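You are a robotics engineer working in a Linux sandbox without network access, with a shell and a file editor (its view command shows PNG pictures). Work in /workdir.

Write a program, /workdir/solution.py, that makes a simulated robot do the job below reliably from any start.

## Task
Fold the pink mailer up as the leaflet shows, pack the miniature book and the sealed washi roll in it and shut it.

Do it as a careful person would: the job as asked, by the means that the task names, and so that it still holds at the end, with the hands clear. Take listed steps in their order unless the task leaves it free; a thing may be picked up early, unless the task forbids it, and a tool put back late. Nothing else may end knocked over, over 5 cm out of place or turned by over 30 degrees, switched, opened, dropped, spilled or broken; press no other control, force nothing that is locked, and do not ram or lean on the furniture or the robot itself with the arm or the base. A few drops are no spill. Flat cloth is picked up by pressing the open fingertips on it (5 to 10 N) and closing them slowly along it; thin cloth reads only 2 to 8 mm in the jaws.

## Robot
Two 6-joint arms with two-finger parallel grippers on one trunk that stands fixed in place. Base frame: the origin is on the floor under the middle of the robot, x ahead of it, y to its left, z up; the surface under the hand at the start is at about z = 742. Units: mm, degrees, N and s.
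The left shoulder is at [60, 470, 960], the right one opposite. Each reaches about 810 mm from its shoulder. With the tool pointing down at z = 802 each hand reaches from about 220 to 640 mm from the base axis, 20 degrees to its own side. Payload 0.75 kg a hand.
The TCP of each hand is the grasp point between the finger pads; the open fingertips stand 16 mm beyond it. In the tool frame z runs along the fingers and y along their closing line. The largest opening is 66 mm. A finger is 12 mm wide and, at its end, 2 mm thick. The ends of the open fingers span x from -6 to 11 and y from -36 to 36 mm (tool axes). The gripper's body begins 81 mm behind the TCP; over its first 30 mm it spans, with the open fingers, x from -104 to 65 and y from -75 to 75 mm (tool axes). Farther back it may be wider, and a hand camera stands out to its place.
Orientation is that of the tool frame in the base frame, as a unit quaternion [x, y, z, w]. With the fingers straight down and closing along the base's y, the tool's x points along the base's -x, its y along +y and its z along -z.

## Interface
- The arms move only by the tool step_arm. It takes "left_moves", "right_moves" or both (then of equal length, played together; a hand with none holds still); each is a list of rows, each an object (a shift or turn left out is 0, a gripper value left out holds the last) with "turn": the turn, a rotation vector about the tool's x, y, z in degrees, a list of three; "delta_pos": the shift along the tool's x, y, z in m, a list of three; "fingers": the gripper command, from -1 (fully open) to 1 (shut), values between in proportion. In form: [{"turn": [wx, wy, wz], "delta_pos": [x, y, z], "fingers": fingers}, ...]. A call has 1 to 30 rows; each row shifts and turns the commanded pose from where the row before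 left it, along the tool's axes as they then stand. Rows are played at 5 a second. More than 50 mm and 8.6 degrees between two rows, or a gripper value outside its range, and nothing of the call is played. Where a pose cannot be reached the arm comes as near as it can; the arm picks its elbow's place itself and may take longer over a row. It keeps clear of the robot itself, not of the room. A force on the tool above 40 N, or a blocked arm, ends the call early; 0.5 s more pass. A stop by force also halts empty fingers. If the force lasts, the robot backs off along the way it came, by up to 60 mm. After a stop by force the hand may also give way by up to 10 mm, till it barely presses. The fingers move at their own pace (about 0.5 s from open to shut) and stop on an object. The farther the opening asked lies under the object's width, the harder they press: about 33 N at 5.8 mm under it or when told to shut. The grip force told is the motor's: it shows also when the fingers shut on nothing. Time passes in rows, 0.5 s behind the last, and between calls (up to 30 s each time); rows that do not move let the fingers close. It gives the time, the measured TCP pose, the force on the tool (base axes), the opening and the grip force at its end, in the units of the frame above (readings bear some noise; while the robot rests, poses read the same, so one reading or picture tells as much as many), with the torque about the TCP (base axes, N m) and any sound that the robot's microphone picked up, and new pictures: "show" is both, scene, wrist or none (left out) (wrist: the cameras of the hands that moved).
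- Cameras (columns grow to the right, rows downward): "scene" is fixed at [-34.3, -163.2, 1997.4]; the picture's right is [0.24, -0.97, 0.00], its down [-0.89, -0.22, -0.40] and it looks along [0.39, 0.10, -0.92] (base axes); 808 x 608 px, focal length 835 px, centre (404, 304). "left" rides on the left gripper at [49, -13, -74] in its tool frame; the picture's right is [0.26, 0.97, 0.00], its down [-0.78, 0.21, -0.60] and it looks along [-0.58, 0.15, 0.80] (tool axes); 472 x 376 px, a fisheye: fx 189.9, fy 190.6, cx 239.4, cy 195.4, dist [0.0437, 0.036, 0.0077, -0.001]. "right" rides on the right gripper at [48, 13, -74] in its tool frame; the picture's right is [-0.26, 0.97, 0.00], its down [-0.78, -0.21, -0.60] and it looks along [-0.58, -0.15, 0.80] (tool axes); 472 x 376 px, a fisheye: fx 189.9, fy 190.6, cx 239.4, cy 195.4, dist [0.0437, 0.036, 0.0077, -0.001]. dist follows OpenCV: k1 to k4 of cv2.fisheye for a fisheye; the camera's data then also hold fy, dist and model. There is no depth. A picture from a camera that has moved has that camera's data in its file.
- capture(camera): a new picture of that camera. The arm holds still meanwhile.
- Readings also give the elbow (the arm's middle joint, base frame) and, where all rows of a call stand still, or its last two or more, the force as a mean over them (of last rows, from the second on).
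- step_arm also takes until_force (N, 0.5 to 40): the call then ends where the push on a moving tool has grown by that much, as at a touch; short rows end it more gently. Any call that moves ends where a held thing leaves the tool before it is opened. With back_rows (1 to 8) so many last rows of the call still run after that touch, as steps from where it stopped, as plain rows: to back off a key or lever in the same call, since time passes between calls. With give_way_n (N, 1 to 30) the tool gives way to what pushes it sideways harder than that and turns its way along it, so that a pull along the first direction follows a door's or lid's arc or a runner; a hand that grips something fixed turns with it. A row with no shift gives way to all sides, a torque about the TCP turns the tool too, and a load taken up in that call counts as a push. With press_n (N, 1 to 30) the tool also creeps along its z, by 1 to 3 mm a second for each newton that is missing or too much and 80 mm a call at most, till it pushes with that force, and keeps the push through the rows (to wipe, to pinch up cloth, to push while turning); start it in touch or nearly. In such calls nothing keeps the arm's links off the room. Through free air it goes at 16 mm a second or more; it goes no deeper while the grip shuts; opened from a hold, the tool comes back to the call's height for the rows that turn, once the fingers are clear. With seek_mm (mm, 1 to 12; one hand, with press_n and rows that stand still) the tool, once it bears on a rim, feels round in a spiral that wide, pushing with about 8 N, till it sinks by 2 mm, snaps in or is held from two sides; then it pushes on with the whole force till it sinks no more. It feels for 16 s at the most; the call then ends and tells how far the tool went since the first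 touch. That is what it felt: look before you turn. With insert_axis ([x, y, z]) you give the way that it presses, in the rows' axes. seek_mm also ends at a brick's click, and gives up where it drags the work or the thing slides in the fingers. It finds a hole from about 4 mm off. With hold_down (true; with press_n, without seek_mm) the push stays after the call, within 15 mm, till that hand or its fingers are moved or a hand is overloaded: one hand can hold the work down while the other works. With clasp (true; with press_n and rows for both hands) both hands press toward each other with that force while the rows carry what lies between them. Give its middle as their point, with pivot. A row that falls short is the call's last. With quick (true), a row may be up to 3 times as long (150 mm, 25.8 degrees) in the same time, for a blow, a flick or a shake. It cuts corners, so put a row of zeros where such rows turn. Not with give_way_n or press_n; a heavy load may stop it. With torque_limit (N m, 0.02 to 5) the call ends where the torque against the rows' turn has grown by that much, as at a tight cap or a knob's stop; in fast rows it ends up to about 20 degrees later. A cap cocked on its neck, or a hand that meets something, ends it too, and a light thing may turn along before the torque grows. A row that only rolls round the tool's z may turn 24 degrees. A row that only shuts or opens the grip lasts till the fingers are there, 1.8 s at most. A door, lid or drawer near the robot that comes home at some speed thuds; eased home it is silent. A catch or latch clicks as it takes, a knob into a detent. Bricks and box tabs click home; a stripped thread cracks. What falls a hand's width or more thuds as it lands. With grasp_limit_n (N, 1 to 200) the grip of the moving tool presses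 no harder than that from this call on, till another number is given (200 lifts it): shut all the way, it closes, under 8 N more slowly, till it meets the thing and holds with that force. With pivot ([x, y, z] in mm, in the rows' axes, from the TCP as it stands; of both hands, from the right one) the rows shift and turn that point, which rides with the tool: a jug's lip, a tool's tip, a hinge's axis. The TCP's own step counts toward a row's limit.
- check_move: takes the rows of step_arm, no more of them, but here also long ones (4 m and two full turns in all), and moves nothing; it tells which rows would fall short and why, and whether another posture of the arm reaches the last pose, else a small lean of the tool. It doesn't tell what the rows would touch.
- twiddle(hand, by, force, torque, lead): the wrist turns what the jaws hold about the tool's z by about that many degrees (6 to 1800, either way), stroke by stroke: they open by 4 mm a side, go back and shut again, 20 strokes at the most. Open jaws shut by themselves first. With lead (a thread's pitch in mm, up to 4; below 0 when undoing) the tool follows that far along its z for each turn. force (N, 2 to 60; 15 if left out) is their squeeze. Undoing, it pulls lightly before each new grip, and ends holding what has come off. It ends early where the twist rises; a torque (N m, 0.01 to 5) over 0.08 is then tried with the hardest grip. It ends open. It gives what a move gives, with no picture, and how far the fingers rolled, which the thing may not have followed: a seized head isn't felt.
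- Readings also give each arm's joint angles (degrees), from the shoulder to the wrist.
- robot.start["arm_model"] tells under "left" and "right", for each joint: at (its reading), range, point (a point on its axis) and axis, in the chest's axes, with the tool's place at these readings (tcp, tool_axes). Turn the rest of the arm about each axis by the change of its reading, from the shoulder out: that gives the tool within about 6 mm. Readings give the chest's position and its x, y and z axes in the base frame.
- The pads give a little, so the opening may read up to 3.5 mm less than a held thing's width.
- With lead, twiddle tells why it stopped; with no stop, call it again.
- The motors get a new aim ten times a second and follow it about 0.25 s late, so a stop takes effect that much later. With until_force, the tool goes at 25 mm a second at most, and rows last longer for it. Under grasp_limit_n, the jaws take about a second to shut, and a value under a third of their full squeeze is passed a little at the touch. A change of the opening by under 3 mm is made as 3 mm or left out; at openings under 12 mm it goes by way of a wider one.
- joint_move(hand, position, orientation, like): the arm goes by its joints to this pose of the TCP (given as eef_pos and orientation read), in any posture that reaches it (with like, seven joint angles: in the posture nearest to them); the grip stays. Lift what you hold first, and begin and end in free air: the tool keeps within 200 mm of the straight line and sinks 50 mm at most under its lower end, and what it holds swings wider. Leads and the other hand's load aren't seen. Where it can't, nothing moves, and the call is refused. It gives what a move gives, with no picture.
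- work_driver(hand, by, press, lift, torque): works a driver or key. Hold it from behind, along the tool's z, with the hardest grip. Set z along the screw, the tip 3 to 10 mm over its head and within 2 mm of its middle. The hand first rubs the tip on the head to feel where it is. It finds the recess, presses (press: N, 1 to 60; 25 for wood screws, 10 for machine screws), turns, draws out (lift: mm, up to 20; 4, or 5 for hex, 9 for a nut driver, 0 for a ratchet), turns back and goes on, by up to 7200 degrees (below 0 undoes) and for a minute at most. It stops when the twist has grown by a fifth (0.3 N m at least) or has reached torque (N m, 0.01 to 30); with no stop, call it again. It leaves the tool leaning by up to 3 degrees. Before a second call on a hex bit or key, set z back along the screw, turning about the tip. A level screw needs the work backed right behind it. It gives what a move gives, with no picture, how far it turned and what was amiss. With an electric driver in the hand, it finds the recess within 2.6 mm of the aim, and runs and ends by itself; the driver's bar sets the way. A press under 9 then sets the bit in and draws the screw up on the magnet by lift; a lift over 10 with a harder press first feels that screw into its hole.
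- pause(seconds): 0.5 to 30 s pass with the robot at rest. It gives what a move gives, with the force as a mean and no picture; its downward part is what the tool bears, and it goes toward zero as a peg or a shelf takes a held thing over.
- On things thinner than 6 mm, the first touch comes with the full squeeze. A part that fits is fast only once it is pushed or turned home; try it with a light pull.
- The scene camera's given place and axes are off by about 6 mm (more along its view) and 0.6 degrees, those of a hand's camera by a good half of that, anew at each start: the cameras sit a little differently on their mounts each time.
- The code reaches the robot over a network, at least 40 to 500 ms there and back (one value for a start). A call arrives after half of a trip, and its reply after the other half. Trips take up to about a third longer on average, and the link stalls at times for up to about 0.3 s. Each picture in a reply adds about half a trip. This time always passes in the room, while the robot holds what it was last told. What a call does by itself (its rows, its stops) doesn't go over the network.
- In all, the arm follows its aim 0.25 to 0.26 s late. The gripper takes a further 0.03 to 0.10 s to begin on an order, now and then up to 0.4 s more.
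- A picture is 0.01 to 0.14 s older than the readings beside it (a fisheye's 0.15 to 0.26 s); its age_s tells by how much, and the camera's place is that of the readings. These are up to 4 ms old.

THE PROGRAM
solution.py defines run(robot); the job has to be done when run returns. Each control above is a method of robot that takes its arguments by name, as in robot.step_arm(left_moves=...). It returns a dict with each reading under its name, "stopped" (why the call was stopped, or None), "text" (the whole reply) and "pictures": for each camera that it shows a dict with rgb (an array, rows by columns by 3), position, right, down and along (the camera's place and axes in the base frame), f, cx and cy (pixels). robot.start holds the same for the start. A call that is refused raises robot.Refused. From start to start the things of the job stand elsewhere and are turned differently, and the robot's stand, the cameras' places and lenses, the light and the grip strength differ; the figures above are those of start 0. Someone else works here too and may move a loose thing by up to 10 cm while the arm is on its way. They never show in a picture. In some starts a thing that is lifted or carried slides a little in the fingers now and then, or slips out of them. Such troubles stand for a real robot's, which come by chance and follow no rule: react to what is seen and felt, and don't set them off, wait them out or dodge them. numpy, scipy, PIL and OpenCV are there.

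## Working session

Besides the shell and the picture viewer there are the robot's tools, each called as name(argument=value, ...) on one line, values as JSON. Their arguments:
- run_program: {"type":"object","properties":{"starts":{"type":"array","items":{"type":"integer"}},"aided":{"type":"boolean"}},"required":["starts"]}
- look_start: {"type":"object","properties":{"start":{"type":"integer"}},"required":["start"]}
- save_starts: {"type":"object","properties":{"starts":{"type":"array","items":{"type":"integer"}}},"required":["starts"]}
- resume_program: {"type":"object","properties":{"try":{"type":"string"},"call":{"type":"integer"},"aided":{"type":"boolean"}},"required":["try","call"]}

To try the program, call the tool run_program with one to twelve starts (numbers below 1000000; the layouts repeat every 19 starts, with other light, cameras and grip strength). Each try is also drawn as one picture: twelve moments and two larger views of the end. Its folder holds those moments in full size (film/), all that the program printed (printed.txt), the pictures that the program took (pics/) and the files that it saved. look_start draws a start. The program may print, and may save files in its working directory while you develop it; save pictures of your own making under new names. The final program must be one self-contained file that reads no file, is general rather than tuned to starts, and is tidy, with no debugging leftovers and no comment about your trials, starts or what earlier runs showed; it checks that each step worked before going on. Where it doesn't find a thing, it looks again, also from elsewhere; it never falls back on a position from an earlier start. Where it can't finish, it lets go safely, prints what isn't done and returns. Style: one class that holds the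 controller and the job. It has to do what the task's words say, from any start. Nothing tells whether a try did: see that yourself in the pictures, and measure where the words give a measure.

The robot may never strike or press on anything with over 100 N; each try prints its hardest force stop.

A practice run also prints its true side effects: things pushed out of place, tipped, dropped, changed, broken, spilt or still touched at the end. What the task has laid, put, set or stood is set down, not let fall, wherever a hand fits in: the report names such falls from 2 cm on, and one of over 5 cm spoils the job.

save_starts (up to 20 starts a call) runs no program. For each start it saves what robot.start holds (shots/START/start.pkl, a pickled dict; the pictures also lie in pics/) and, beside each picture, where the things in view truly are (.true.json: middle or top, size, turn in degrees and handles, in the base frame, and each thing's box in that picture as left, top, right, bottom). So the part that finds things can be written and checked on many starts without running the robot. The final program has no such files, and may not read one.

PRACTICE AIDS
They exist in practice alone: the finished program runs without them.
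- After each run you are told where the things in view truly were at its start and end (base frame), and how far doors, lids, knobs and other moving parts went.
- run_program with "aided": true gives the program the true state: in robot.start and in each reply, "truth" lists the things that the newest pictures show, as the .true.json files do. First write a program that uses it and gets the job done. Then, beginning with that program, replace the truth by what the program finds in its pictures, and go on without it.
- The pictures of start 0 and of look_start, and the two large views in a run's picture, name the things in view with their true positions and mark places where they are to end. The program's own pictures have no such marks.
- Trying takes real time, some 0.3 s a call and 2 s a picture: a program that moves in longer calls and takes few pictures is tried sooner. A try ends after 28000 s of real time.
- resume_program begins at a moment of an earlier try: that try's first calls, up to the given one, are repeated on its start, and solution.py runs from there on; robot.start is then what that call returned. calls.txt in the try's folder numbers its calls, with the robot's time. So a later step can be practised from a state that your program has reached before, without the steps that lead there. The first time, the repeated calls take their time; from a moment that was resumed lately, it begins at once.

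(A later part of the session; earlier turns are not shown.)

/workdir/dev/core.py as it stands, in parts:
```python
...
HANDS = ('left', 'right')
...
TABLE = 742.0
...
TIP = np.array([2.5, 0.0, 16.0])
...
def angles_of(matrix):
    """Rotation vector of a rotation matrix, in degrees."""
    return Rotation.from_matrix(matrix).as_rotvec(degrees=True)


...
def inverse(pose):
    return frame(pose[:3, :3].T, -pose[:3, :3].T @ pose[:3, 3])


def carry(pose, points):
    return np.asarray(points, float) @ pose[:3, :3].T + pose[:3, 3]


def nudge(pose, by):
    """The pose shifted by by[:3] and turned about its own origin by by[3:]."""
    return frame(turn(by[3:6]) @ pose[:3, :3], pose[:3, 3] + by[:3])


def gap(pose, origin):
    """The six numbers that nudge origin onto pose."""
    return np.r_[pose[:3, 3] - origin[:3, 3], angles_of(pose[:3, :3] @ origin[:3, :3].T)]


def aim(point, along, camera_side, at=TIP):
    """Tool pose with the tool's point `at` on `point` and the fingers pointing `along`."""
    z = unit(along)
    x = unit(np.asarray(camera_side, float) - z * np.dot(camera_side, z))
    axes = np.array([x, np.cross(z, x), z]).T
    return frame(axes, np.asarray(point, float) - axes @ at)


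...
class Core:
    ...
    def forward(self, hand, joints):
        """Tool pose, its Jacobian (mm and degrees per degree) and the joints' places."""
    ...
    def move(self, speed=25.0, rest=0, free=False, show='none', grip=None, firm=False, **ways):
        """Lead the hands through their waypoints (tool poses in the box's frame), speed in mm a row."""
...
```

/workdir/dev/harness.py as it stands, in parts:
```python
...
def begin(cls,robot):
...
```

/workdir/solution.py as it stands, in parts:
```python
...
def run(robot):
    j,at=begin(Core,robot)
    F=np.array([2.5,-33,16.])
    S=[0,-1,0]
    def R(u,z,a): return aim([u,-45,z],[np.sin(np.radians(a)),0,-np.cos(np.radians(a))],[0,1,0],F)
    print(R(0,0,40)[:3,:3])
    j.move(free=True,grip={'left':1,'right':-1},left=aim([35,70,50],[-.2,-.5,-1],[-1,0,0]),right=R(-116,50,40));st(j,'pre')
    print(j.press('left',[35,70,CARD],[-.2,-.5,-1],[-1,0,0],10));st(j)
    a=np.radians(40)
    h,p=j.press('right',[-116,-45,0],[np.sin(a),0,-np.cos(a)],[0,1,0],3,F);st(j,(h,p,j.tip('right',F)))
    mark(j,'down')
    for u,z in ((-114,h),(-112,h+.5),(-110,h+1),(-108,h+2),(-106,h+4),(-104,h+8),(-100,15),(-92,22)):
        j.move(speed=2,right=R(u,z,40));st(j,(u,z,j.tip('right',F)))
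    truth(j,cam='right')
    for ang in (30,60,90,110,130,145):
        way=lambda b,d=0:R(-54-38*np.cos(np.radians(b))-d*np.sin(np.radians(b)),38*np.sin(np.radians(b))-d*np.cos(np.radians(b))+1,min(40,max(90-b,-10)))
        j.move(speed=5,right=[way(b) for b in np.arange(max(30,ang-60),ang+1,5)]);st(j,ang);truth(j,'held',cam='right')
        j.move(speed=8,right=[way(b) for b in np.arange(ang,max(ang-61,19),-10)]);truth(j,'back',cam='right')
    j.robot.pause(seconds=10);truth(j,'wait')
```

```bash
cd /workdir; grep -v "OUT OF" runs/009_start10/printed.txt | head -12
cat >> dev/harness.py <<'E'
class Fake:
    """kinematic stand-in for dry runs"""
    class Refused(Exception): pass
    def __init__(s,j): s.j=j;s.n=0;s.truth={};s.t=0;s.start=None
    def reply(s):
        j=s.j;o={'stopped':None,'text':'','clock':s.t,'pictures':{}}
        for h in HANDS:
            X=j.forward(h,j.plan[h])[0];z=min(carry(j.goal[h],TIP+[0,y*16.5*(1-j.grip[h]),0])[2] for y in(-1,1))-TABLE
            o.update({h+'_eef_pos':X[:3,3].tolist(),h+'_orientation':Rotation.from_matrix(X[:3,:3]).as_quat().tolist(),h+'_joint angles':np.insert(j.plan[h],2,0).tolist(),h+'_ft_force':[0,0,max(0,2-z)*3],h+'_opening':33*(1-j.grip[h]),h+'_torque':[0,0,0],h+'_grip_force':0})
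        return o
    def step_arm(s,**a):
        s.n+=1
        for h in HANDS:
            for r in a.get(h+'_moves',[]):
                if np.linalg.norm(r.get('delta_pos',[0]))>.05 or np.linalg.norm(r.get('turn',[0]))>8.6: print('ROW TOO LONG')
        s.t+=.5+.2*max(len(a.get(h+'_moves',[])) for h in HANDS);return s.reply()
    def capture(s,**a): s.n+=1;return s.reply()
    def pause(s,**a): s.n+=1;return s.reply()
def dry(cls,name):
    f=max((f for f in glob.glob('/workdir/marks/*.pkl') if pickle.load(open(f,'rb'))[0]==name),key=os.path.getmtime)
    j=cls.__new__(cls);j.__dict__.update(pickle.load(open(f,'rb'))[2]);j.robot=Fake(j);j.now=j.robot.reply();j.learn_lag=lambda h:None
    return j
E
cat > dry.py <<'E'
import sys;sys.path.insert(0,'/workdir/dev')
import harness,solution
solution.mark=solution.st=solution.truth=solution.log=lambda *a,**k:None
J=[]
def b(cls,robot): J.append(harness.dry(cls,sys.argv[1]));return J[0],sys.argv[1]
solution.begin=b
solution.run(None);print('dry ok',J[0].robot.n,'calls',round(J[0].robot.t),'s')
E
sed -i 's/F=np.array(\[2.5,-33,16.\])/F=np.array([2.5,33,16.])/; s/\[0,1,0\],F/[0,-1,0],F/; s/\[0,1,0\],3,F/[0,-1,0],3,F/' solution.py; python3 dry.py cal | tail -12
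```

```text
RESUME cal 0.4
[[ 0.   0.8  0.6]
 [ 1.  -0.   0. ]
 [ 0.   0.6 -0.8]]
  (11) pre l [42.7 76.6 62.6] F[-3.4  2.9  0. ] r [-48.3 -63.7  84.5] F[-0.3 -5.7  2. ] 
(np.float64(-6.8385857362509705), 9.600000000000001)
  (17)  l [40.9 71.2  4.4] F[-6.2  5.6 11.8] r [-48.  -62.8  84.8] F[ 0.4 -3.   0.7] 
CLOSE 127 [ 32. -18.]
CLOSE 127 [ 32. -20.]
CLOSE 128 [ 32. -21.]
CLOSE 128 [ 32. -23.]
CLOSE 129 [ 32. -24.]
CLOSE 4 [ 35. 100.]
CLOSE 5 [35. 98.]
CLOSE 2 [35. 96.]
CLOSE 2 [35. 94.]
CLOSE 3 [35. 91.]
CLOSE 5 [35. 89.]
CLOSE 5 [35. 89.]
CLOSE 2 [35. 94.]
CLOSE 5 [35. 98.]
CLOSE 2 [ 35. 101.]
CLOSE 5 [ 35. 104.]
dry ok 34 calls 66 s
```

```bash
cd /workdir; sed -i 's/\[-.2,-.5,-1\],\[-1,0,0\]/[-.5,-.35,-1],[-.3,1,0]/g; s/max(90-b,-10)/max(90-b,5)/; s/,-45,/,-55,/g; s/\[35,70,/[42,70,/g' solution.py; python3 dry.py cal | tail -4
```

```text
(np.float64(-3.9333333333333402), np.float64(10.000000000000114))
CLOSE 9 [ 30. 105.]
CLOSE 9 [ 30. 105.]
dry ok 34 calls 62 s
```

resume_program(try="runs/006_start10", call=10, aided=true)

```text
start 10: the program crashed; ended at 77 s after 37 calls; force stops 0; side effects: mailer is still touched; picture: runs/010_start10/film.png
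truly, at the start (base frame, mm): pink mailer middle [316.0, 61.0, 743.0], turned -92.0 degrees; miniature book middle [476.0, -193.0, 751.0], turned 166.0 degrees; pink mailer inside top [320.0, 61.0, 745.0], turned -92.0 degrees; sealed washi roll middle [553.0, 236.0, 750.0], turned -68.0 degrees; pink mailer left inner wall middle [322.0, 244.0, 743.0], turned to 0.0 degrees (shut 90.0, open 0.0); pink mailer left wall top middle [321.0, 212.0, 743.0], turned to 0.0 degrees (shut 90.0, open 0.0); pink mailer left back ear middle [402.0, 167.0, 743.0], turned to 0.0 degrees (shut 90.0, open 0.0); pink mailer left outer wall middle [320.0, 179.0, 743.0], turned to -0.0 degrees (shut 90.0, open 0.0); folded blue t-shirt middle [369.0, 420.0, 773.0], turned -89.0 degrees; pink mailer left lid wing middle [485.0, 154.0, 743.0], turned to 0.0 degrees (shut 90.0, open 0.0); pink mailer left front ear middle [238.0, 172.0, 743.0], turned to -0.0 degrees (shut 90.0, open 0.0); folded blue t-shirt middle [379.0, 424.0, 752.0], turned -91.0 degrees; pink mailer right wall top middle [311.0, -90.0, 743.0], turned to 0.0 degrees (shut 90.0, open 0.0); pink mailer right inner wall middle [310.0, -122.0, 743.0], turned to 0.0 degrees (shut 90.0, open 0.0); pink mailer right outer wall middle [312.0, -57.0, 743.0], turned to -0.0 degrees (shut 90.0, open 0.0); pink mailer right back ear middle [395.0, -50.0, 743.0], turned to 0.0 degrees (shut 90.0, open 0.0)
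truly, at the end (base frame, mm): pink mailer middle [318.0, 59.0, 743.0], turned -92.0 degrees; miniature book middle [476.0, -193.0, 751.0], turned 166.0 degrees; pink mailer inside top [322.0, 59.0, 745.0], turned -92.0 degrees; sealed washi roll middle [553.0, 236.0, 750.0], turned -68.0 degrees; pink mailer left back ear middle [404.0, 165.0, 743.0], turned to 0.0 degrees (shut 90.0, open 0.0); pink mailer left outer wall middle [322.0, 177.0, 743.0], turned to 0.0 degrees (shut 90.0, open 0.0); pink mailer back wall middle [401.0, 56.0, 743.0], turned to 0.0 degrees (shut 90.0, open 0.0); pink mailer left wall top middle [323.0, 210.0, 744.0], turned to -0.0 degrees (shut 90.0, open 0.0); pink mailer left lid wing middle [487.0, 152.0, 743.0], turned to 0.0 degrees (shut 90.0, open 0.0); pink mailer left inner wall middle [324.0, 242.0, 744.0], turned to -0.0 degrees (shut 90.0, open 0.0); pink mailer lid middle [483.0, 53.0, 744.0], turned to -0.0 degrees (shut 90.0, open 0.0); pink mailer left front ear middle [240.0, 170.0, 744.0], turned to 0.0 degrees (shut 90.0, open 0.0); pink mailer front wall middle [235.0, 62.0, 744.0], turned to -0.0 degrees (shut 90.0, open 0.0); pink mailer right back ear middle [396.0, -53.0, 744.0], turned to -0.0 degrees (shut 90.0, open 0.0); pink mailer right outer wall middle [314.0, -59.0, 744.0], turned to -0.0 degrees (shut 90.0, open 0.0); pink mailer right wall top middle [313.0, -92.0, 744.0], turned to 0.0 degrees (shut 90.0, open 0.0)
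truly, parts that move: pink mailer left inner wall turns from 90 (shut) to 0 (open) degrees: 0 at the start, 0 to 0 on the way, -0 at the end; pink mailer left wall top turns from 90 (shut) to 0 (open) degrees: 0 at the start, 0 to 0 on the way, -0 at the end; pink mailer left back ear turns from 90 (shut) to 0 (open) degrees: 0 at the start, 0 to 0 on the way, 0 at the end; pink mailer left outer wall turns from 90 (shut) to 0 (open) degrees: -0 at the start, -0 to -0 on the way, 0 at the end; pink mailer left lid wing turns from 90 (shut) to 0 (open) degrees: 0 at the start, 0 to 0 on the way, 0 at the end; pink mailer left front ear turns from 90 (shut) to 0 (open) degrees: -0 at the start, -0 to -0 on the way, 0 at the end; pink mailer right wall top turns from 90 (shut) to 0 (open) degrees: 0 at the start, 0 to 0 on the way, 0 at the end; pink mailer right inner wall turns from 90 (shut) to 0 (open) degrees: 0 at the start, 0 to 0 on the way, -0 at the end
[47.2 68.3  4.6] F[-3.9  3.2 12.2] r [-30.5 -87.1  74. ] F[ 0.7  6.8 -2.5] 
CLOSE 137 [ 29. -32.]
  (33) (-110, np.float64(-70.7028889315608), array([-49.1, -74.7,  71.1])) l [47.2 68.3  4.6] F[-5.   3.5 12.1] r [-24.  -88.5  87.4] F[ 1.1  6.5 -3. ] 
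CLOSE 135 [ 29. -31.]
  (34) (-108, np.float64(-69.7028889315608), array([-43.1, -76.2,  82. ])) l [47.3 68.3  4.6] F[-4.2  4.1 12.3] r [-18.1 -90.4  98.3] F[ 1.6  7.1 -2.6] 
CLOSE 132 [ 29. -29.]
  (35) (-106, np.float64(-67.7028889315608), array([-44.1, -80.3,  81. ])) l [47.4 68.2  4.6] F[-3.1  3.9 11.5] r [-19.  -94.2  97.4] F[ 1.2  6.6 -2.5] 
CLOSE 129 [ 29. -25.]
  (36) (-104, np.float64(-63.70288893156081), array([-46.1, -82.6,  84. ])) l [47.3 68.2  4.6] F[-3.4  3.4 11. ] r [-21.  -96.8 100.1] F[ 0.5  6.2 -2.8] 
  (38) (-100, 15, array([ -36.8, -111.7,  158.2])) l [47.5 68.   4.6] F[-2.5  3.5 11.6] r [ -11.6 -126.4  173.5] F[ 1.5  5.2 -2.1] 
  (39) (-92, 22, array([ -27.2, -117.9,  163.3])) l [47.5 68.   4.6] F[-2.8  3.5 12.2] r [  -2.1 -132.8  178.6] F[ 0.7  2.1 -2.7] 
[40]  [318.0, 59.0, 743.0] -92.0 0 
  (41) 30 l [47.6 68.   4.6] F[-2.   3.6 11.9] r [   3.9 -125.9  156.5] F[-0.2 -0.1  1.6] 
[42] held [318.0, 59.0, 743.0] -92.0 0 
[44] back [318.0, 59.0, 743.0] -92.0 0 
  (45) 60 l [47.6 67.9  4.6] F[-3.   3.1 11.9] r [  28.2 -136.2  188. ] F[ 2.7  6.  -0.7] 
[46] held [318.0, 59.0, 743.0] -92.0 0 
Traceback (most recent call last):
  File "solution.py", line 21, in run
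    j.move(speed=8,right=[way(b) for b in np.arange(ang,max(ang-61,19),-10)]);truth(j,'back',cam='right')
    ~~~~~~^^^^^^^^^^^^^^^^^^^^^^^^^^^^^^^^^^^^^^^^^^^^^^^^^^^^^^^^^^^^^^^^^^^
  File "/workdir/dev/core.py", line 220, in move
    self.now = self.robot.step_arm(show=show if last else 'none', **{h + '_moves': r[first:first + 30] for h, r in rows.items()})
               ~~~~~~~~~~~~~~~~~~~^^^^^^^^^^^^^^^^^^^^^^^^^^^^^^^^^^^^^^^^^^^^^^^^^^^^^^^^^^^^^^^^^^^^^^^^^^^^^^^^^^^^^^^^^^^^^^^
  File "/workdir/dev/harness.py", line 8, in g
    s.n+=1;o=f(**a)
             ~^^^^^
Refused: row 2 steps farther than a row can; nothing moved
```

```bash
cd /workdir; head -14 runs/010_start10/printed.txt; ls runs/010_start10/film; python3 -c "
import cv2,glob,numpy as np
f=sorted(glob.glob('runs/010_start10/film/*'))
cv2.imwrite('tmp/a.png',np.hstack([cv2.imread(f[i])[100:600,50:750] for i in (1,3)]))"
```

```text
RESUME cal 0.4
[[ 0.  -0.8  0.6]
 [-1.  -0.   0. ]
 [ 0.  -0.6 -0.8]]
  (11) pre l [49.  78.  63.4] F[-4.2  3.1  0. ] r [-56.  -68.5  81.6] F[-0.3 -6.1  1.9] 
(np.float64(-5.502433948885326), 10.4)
  (17)  l [46.1 69.7  4.6] F[-5.8  6.  12.9] r [-55.6 -67.3  82. ] F[ 0.5 -3.8  0.2] 
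CLOSE 137 [ 29. -18.]
CLOSE 138 [ 29. -19.]
CLOSE 138 [ 29. -21.]
CLOSE 139 [ 29. -22.]
CLOSE 139 [ 29. -24.]
CLOSE 140 [ 29. -25.]
CLOSE 140 [ 29. -27.]
00_25s.png
01_30s.png
02_36s.png
03_36s.png
04_41s.png
05_46s.png
06_51s.png
07_56s.png
08_66s.png
09_66s.png
10_72s.png
11_77s.png
```

View /workdir/tmp/a.png

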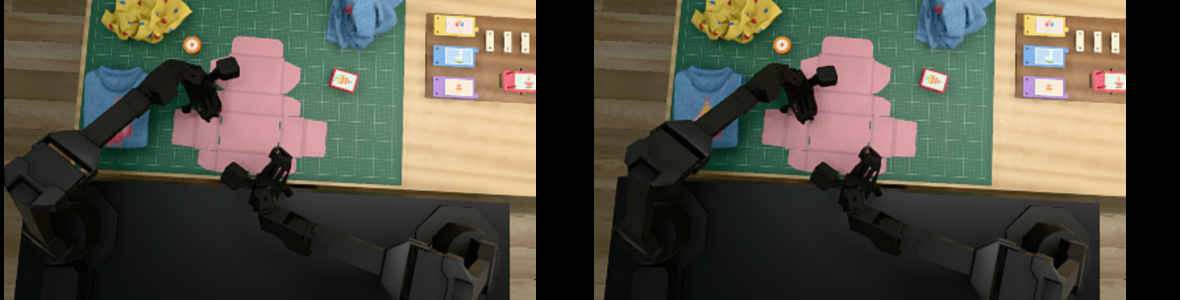

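```bash
cd /workdir; cp solution.py tmp/exp_front.py; cat > solution.py <<'E'
import sys; sys.path.insert(0,'/workdir/dev')
from core import *
from harness import *
def run(robot):
    j,at=begin(Core,robot)
    def chk(h,X):
        c=j.command[h];n=12;g=gap(X,c);rows=[];p=c
        for k in range(1,n+1):
            Y=nudge(c,g*k/n);D=inverse(p)@Y;p=Y
            rows.append({'delta_pos':(D[:3,3]/1000).tolist(),'turn':angles_of(D[:3,:3]).tolist()})
        return j.robot.check_move(**{h+'_moves':rows})['text']
    import re
    j.move(left=aim([0,350,200],[0,0,-1],[-1,0,0]))
    for x in (170,200,230):
      for y in (-150,0,100):
        o=[]
        for a in (0,15,30,45):
            X=aim([x,y,744],[np.sin(np.radians(a)),0,-np.cos(np.radians(a))],[0,-1,0])
            t=chk('right',X);m=re.findall(r'\(row (\d+): ([^;]*)',t)
            o.append(m[0] if m else t[:12])
        print(x,y,o)
    print(t)
    j.move(right=aim([-116,-55,50],[.64,0,-.77],[0,-1,0]))
    print({k:v for k,v in j.now.items() if k not in robot.start and k!='text'})
E
```

```text
(no output)
```

resume_program(try="runs/006_start10", call=10)

```text
start 10: the program ran to its end; ended at 39 s after 38 calls; force stops 0; side effects: none; picture: runs/011_start10/film.png
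truly, at the start (base frame, mm): pink mailer middle [316.0, 61.0, 743.0], turned -92.0 degrees; miniature book middle [476.0, -193.0, 751.0], turned 166.0 degrees; pink mailer inside top [320.0, 61.0, 745.0], turned -92.0 degrees; sealed washi roll middle [553.0, 236.0, 750.0], turned -68.0 degrees; pink mailer left inner wall middle [322.0, 244.0, 743.0], turned to 0.0 degrees (shut 90.0, open 0.0); pink mailer left wall top middle [321.0, 212.0, 743.0], turned to 0.0 degrees (shut 90.0, open 0.0); pink mailer left back ear middle [402.0, 167.0, 743.0], turned to 0.0 degrees (shut 90.0, open 0.0); pink mailer left outer wall middle [320.0, 179.0, 743.0], turned to -0.0 degrees (shut 90.0, open 0.0); folded blue t-shirt middle [369.0, 420.0, 773.0], turned -89.0 degrees; pink mailer left lid wing middle [485.0, 154.0, 743.0], turned to 0.0 degrees (shut 90.0, open 0.0); pink mailer left front ear middle [238.0, 172.0, 743.0], turned to -0.0 degrees (shut 90.0, open 0.0); folded blue t-shirt middle [379.0, 424.0, 752.0], turned -91.0 degrees; pink mailer right wall top middle [311.0, -90.0, 743.0], turned to 0.0 degrees (shut 90.0, open 0.0); pink mailer right inner wall middle [310.0, -122.0, 743.0], turned to 0.0 degrees (shut 90.0, open 0.0); pink mailer right outer wall middle [312.0, -57.0, 743.0], turned to -0.0 degrees (shut 90.0, open 0.0); pink mailer right back ear middle [395.0, -50.0, 743.0], turned to 0.0 degrees (shut 90.0, open 0.0)
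truly, at the end (base frame, mm): pink mailer middle [316.0, 61.0, 743.0], turned -92.0 degrees; miniature book middle [476.0, -193.0, 751.0], turned 166.0 degrees; pink mailer inside top [320.0, 61.0, 745.0], turned -92.0 degrees; sealed washi roll middle [553.0, 236.0, 750.0], turned -68.0 degrees; pink mailer right front ear middle [231.0, -45.0, 743.0], turned to -0.0 degrees (shut 90.0, open 0.0); pink mailer right outer wall middle [312.0, -57.0, 743.0], turned to -0.0 degrees (shut 90.0, open 0.0); pink mailer front wall middle [233.0, 64.0, 743.0], turned to 0.0 degrees (shut 90.0, open 0.0); pink mailer right wall top middle [311.0, -90.0, 743.0], turned to 0.0 degrees (shut 90.0, open 0.0); pink mailer right inner wall middle [310.0, -122.0, 743.0], turned to 0.0 degrees (shut 90.0, open 0.0); pink mailer right back ear middle [395.0, -50.0, 743.0], turned to 0.0 degrees (shut 90.0, open 0.0); pink mailer back wall middle [400.0, 59.0, 743.0], turned to -0.0 degrees (shut 90.0, open 0.0); folded blue t-shirt middle [369.0, 420.0, 773.0], turned -89.0 degrees; pink mailer left front ear middle [238.0, 172.0, 743.0], turned to -0.0 degrees (shut 90.0, open 0.0); folded blue t-shirt middle [379.0, 424.0, 752.0], turned -91.0 degrees; pink mailer left outer wall middle [320.0, 179.0, 743.0], turned to -0.0 degrees (shut 90.0, open 0.0); pink mailer right lid wing middle [479.0, -43.0, 743.0], turned to 0.0 degrees (shut 90.0, open 0.0)
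truly, parts that move: pink mailer left inner wall turns from 90 (shut) to 0 (open) degrees: 0 at the start, 0 to 0 on the way, 0 at the end; pink mailer left wall top turns from 90 (shut) to 0 (open) degrees: 0 at the start, 0 to 0 on the way, 0 at the end; pink mailer left back ear turns from 90 (shut) to 0 (open) degrees: 0 at the start, 0 to 0 on the way, 0 at the end; pink mailer left outer wall turns from 90 (shut) to 0 (open) degrees: -0 at the start, -0 to -0 on the way, -0 at the end; pink mailer left lid wing turns from 90 (shut) to 0 (open) degrees: 0 at the start, 0 to 0 on the way, 0 at the end; pink mailer left front ear turns from 90 (shut) to 0 (open) degrees: -0 at the start, -0 to -0 on the way, -0 at the end; pink mailer right wall top turns from 90 (shut) to 0 (open) degrees: 0 at the start, 0 to 0 on the way, 0 at the end; pink mailer right inner wall turns from 90 (shut) to 0 (open) degrees: 0 at the start, 0 to 0 on the way, 0 at the end
RESUME cal 0.4
170 -150 [('9', "the arm would meet the robot's body"), ('9', "the arm would meet the robot's body"), ('8', "the arm would meet the robot's body"), ('8', "the arm would meet the robot's body")]
170 0 [('9', "the arm would meet the robot's body"), ('9', "the arm would meet the robot's body"), ('8', "the arm would meet the robot's body"), ('8', "the arm would meet the robot's body")]
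170 100 [('9', "the arm would meet the robot's body"), ('9', "the arm would meet the robot's body"), ('8', "the arm would meet the robot's body"), ('8', "the arm would meet the robot's body")]
200 -150 [('10', "the arm would meet the robot's body"), ('9', "the arm would meet the robot's body"), ('9', "the arm would meet the robot's body"), ('8', "the arm would meet the robot's body")]
200 0 [('10', "the arm would meet the robot's body"), ('9', "the arm would meet the robot's body"), ('9', "the arm would meet the robot's body"), ('8', "the arm would meet the robot's body")]
200 100 [('10', "the arm would meet the robot's body"), ('9', "the arm would meet the robot's body"), ('9', "the arm would meet the robot's body"), ('8', "the arm would meet the robot's body")]
230 -150 [('12', "the arm would meet the robot's body"), ('11', "the arm would meet the robot's body"), ('10', "the arm would meet the robot's body"), ('9', "the arm would meet the robot's body")]
230 0 [('12', "the arm would meet the robot's body"), ('11', "the arm would meet the robot's body"), ('10', "the arm would meet the robot's body"), ('9', "the arm would meet the robot's body")]
230 100 [('12', "the arm would meet the robot's body"), ('11', "the arm would meet the robot's body"), ('10', "the arm would meet the robot's body"), ('9', "the arm would meet the robot's body")]
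right hand would fall short: row 9, 10, 11, 12 (row 9: the arm would meet the robot's body; short by 24.0 mm and 9.0 degrees; no clear posture reaches the last pose from here)
{'right hand out of reach, approached as far as the arm can': "row 14 (row 14: the arm would meet the robot's body; short by 7.0 mm and 3.0 degrees)", "right joints allow a turn about the tool's z of": [120.0, 0.0]}
```

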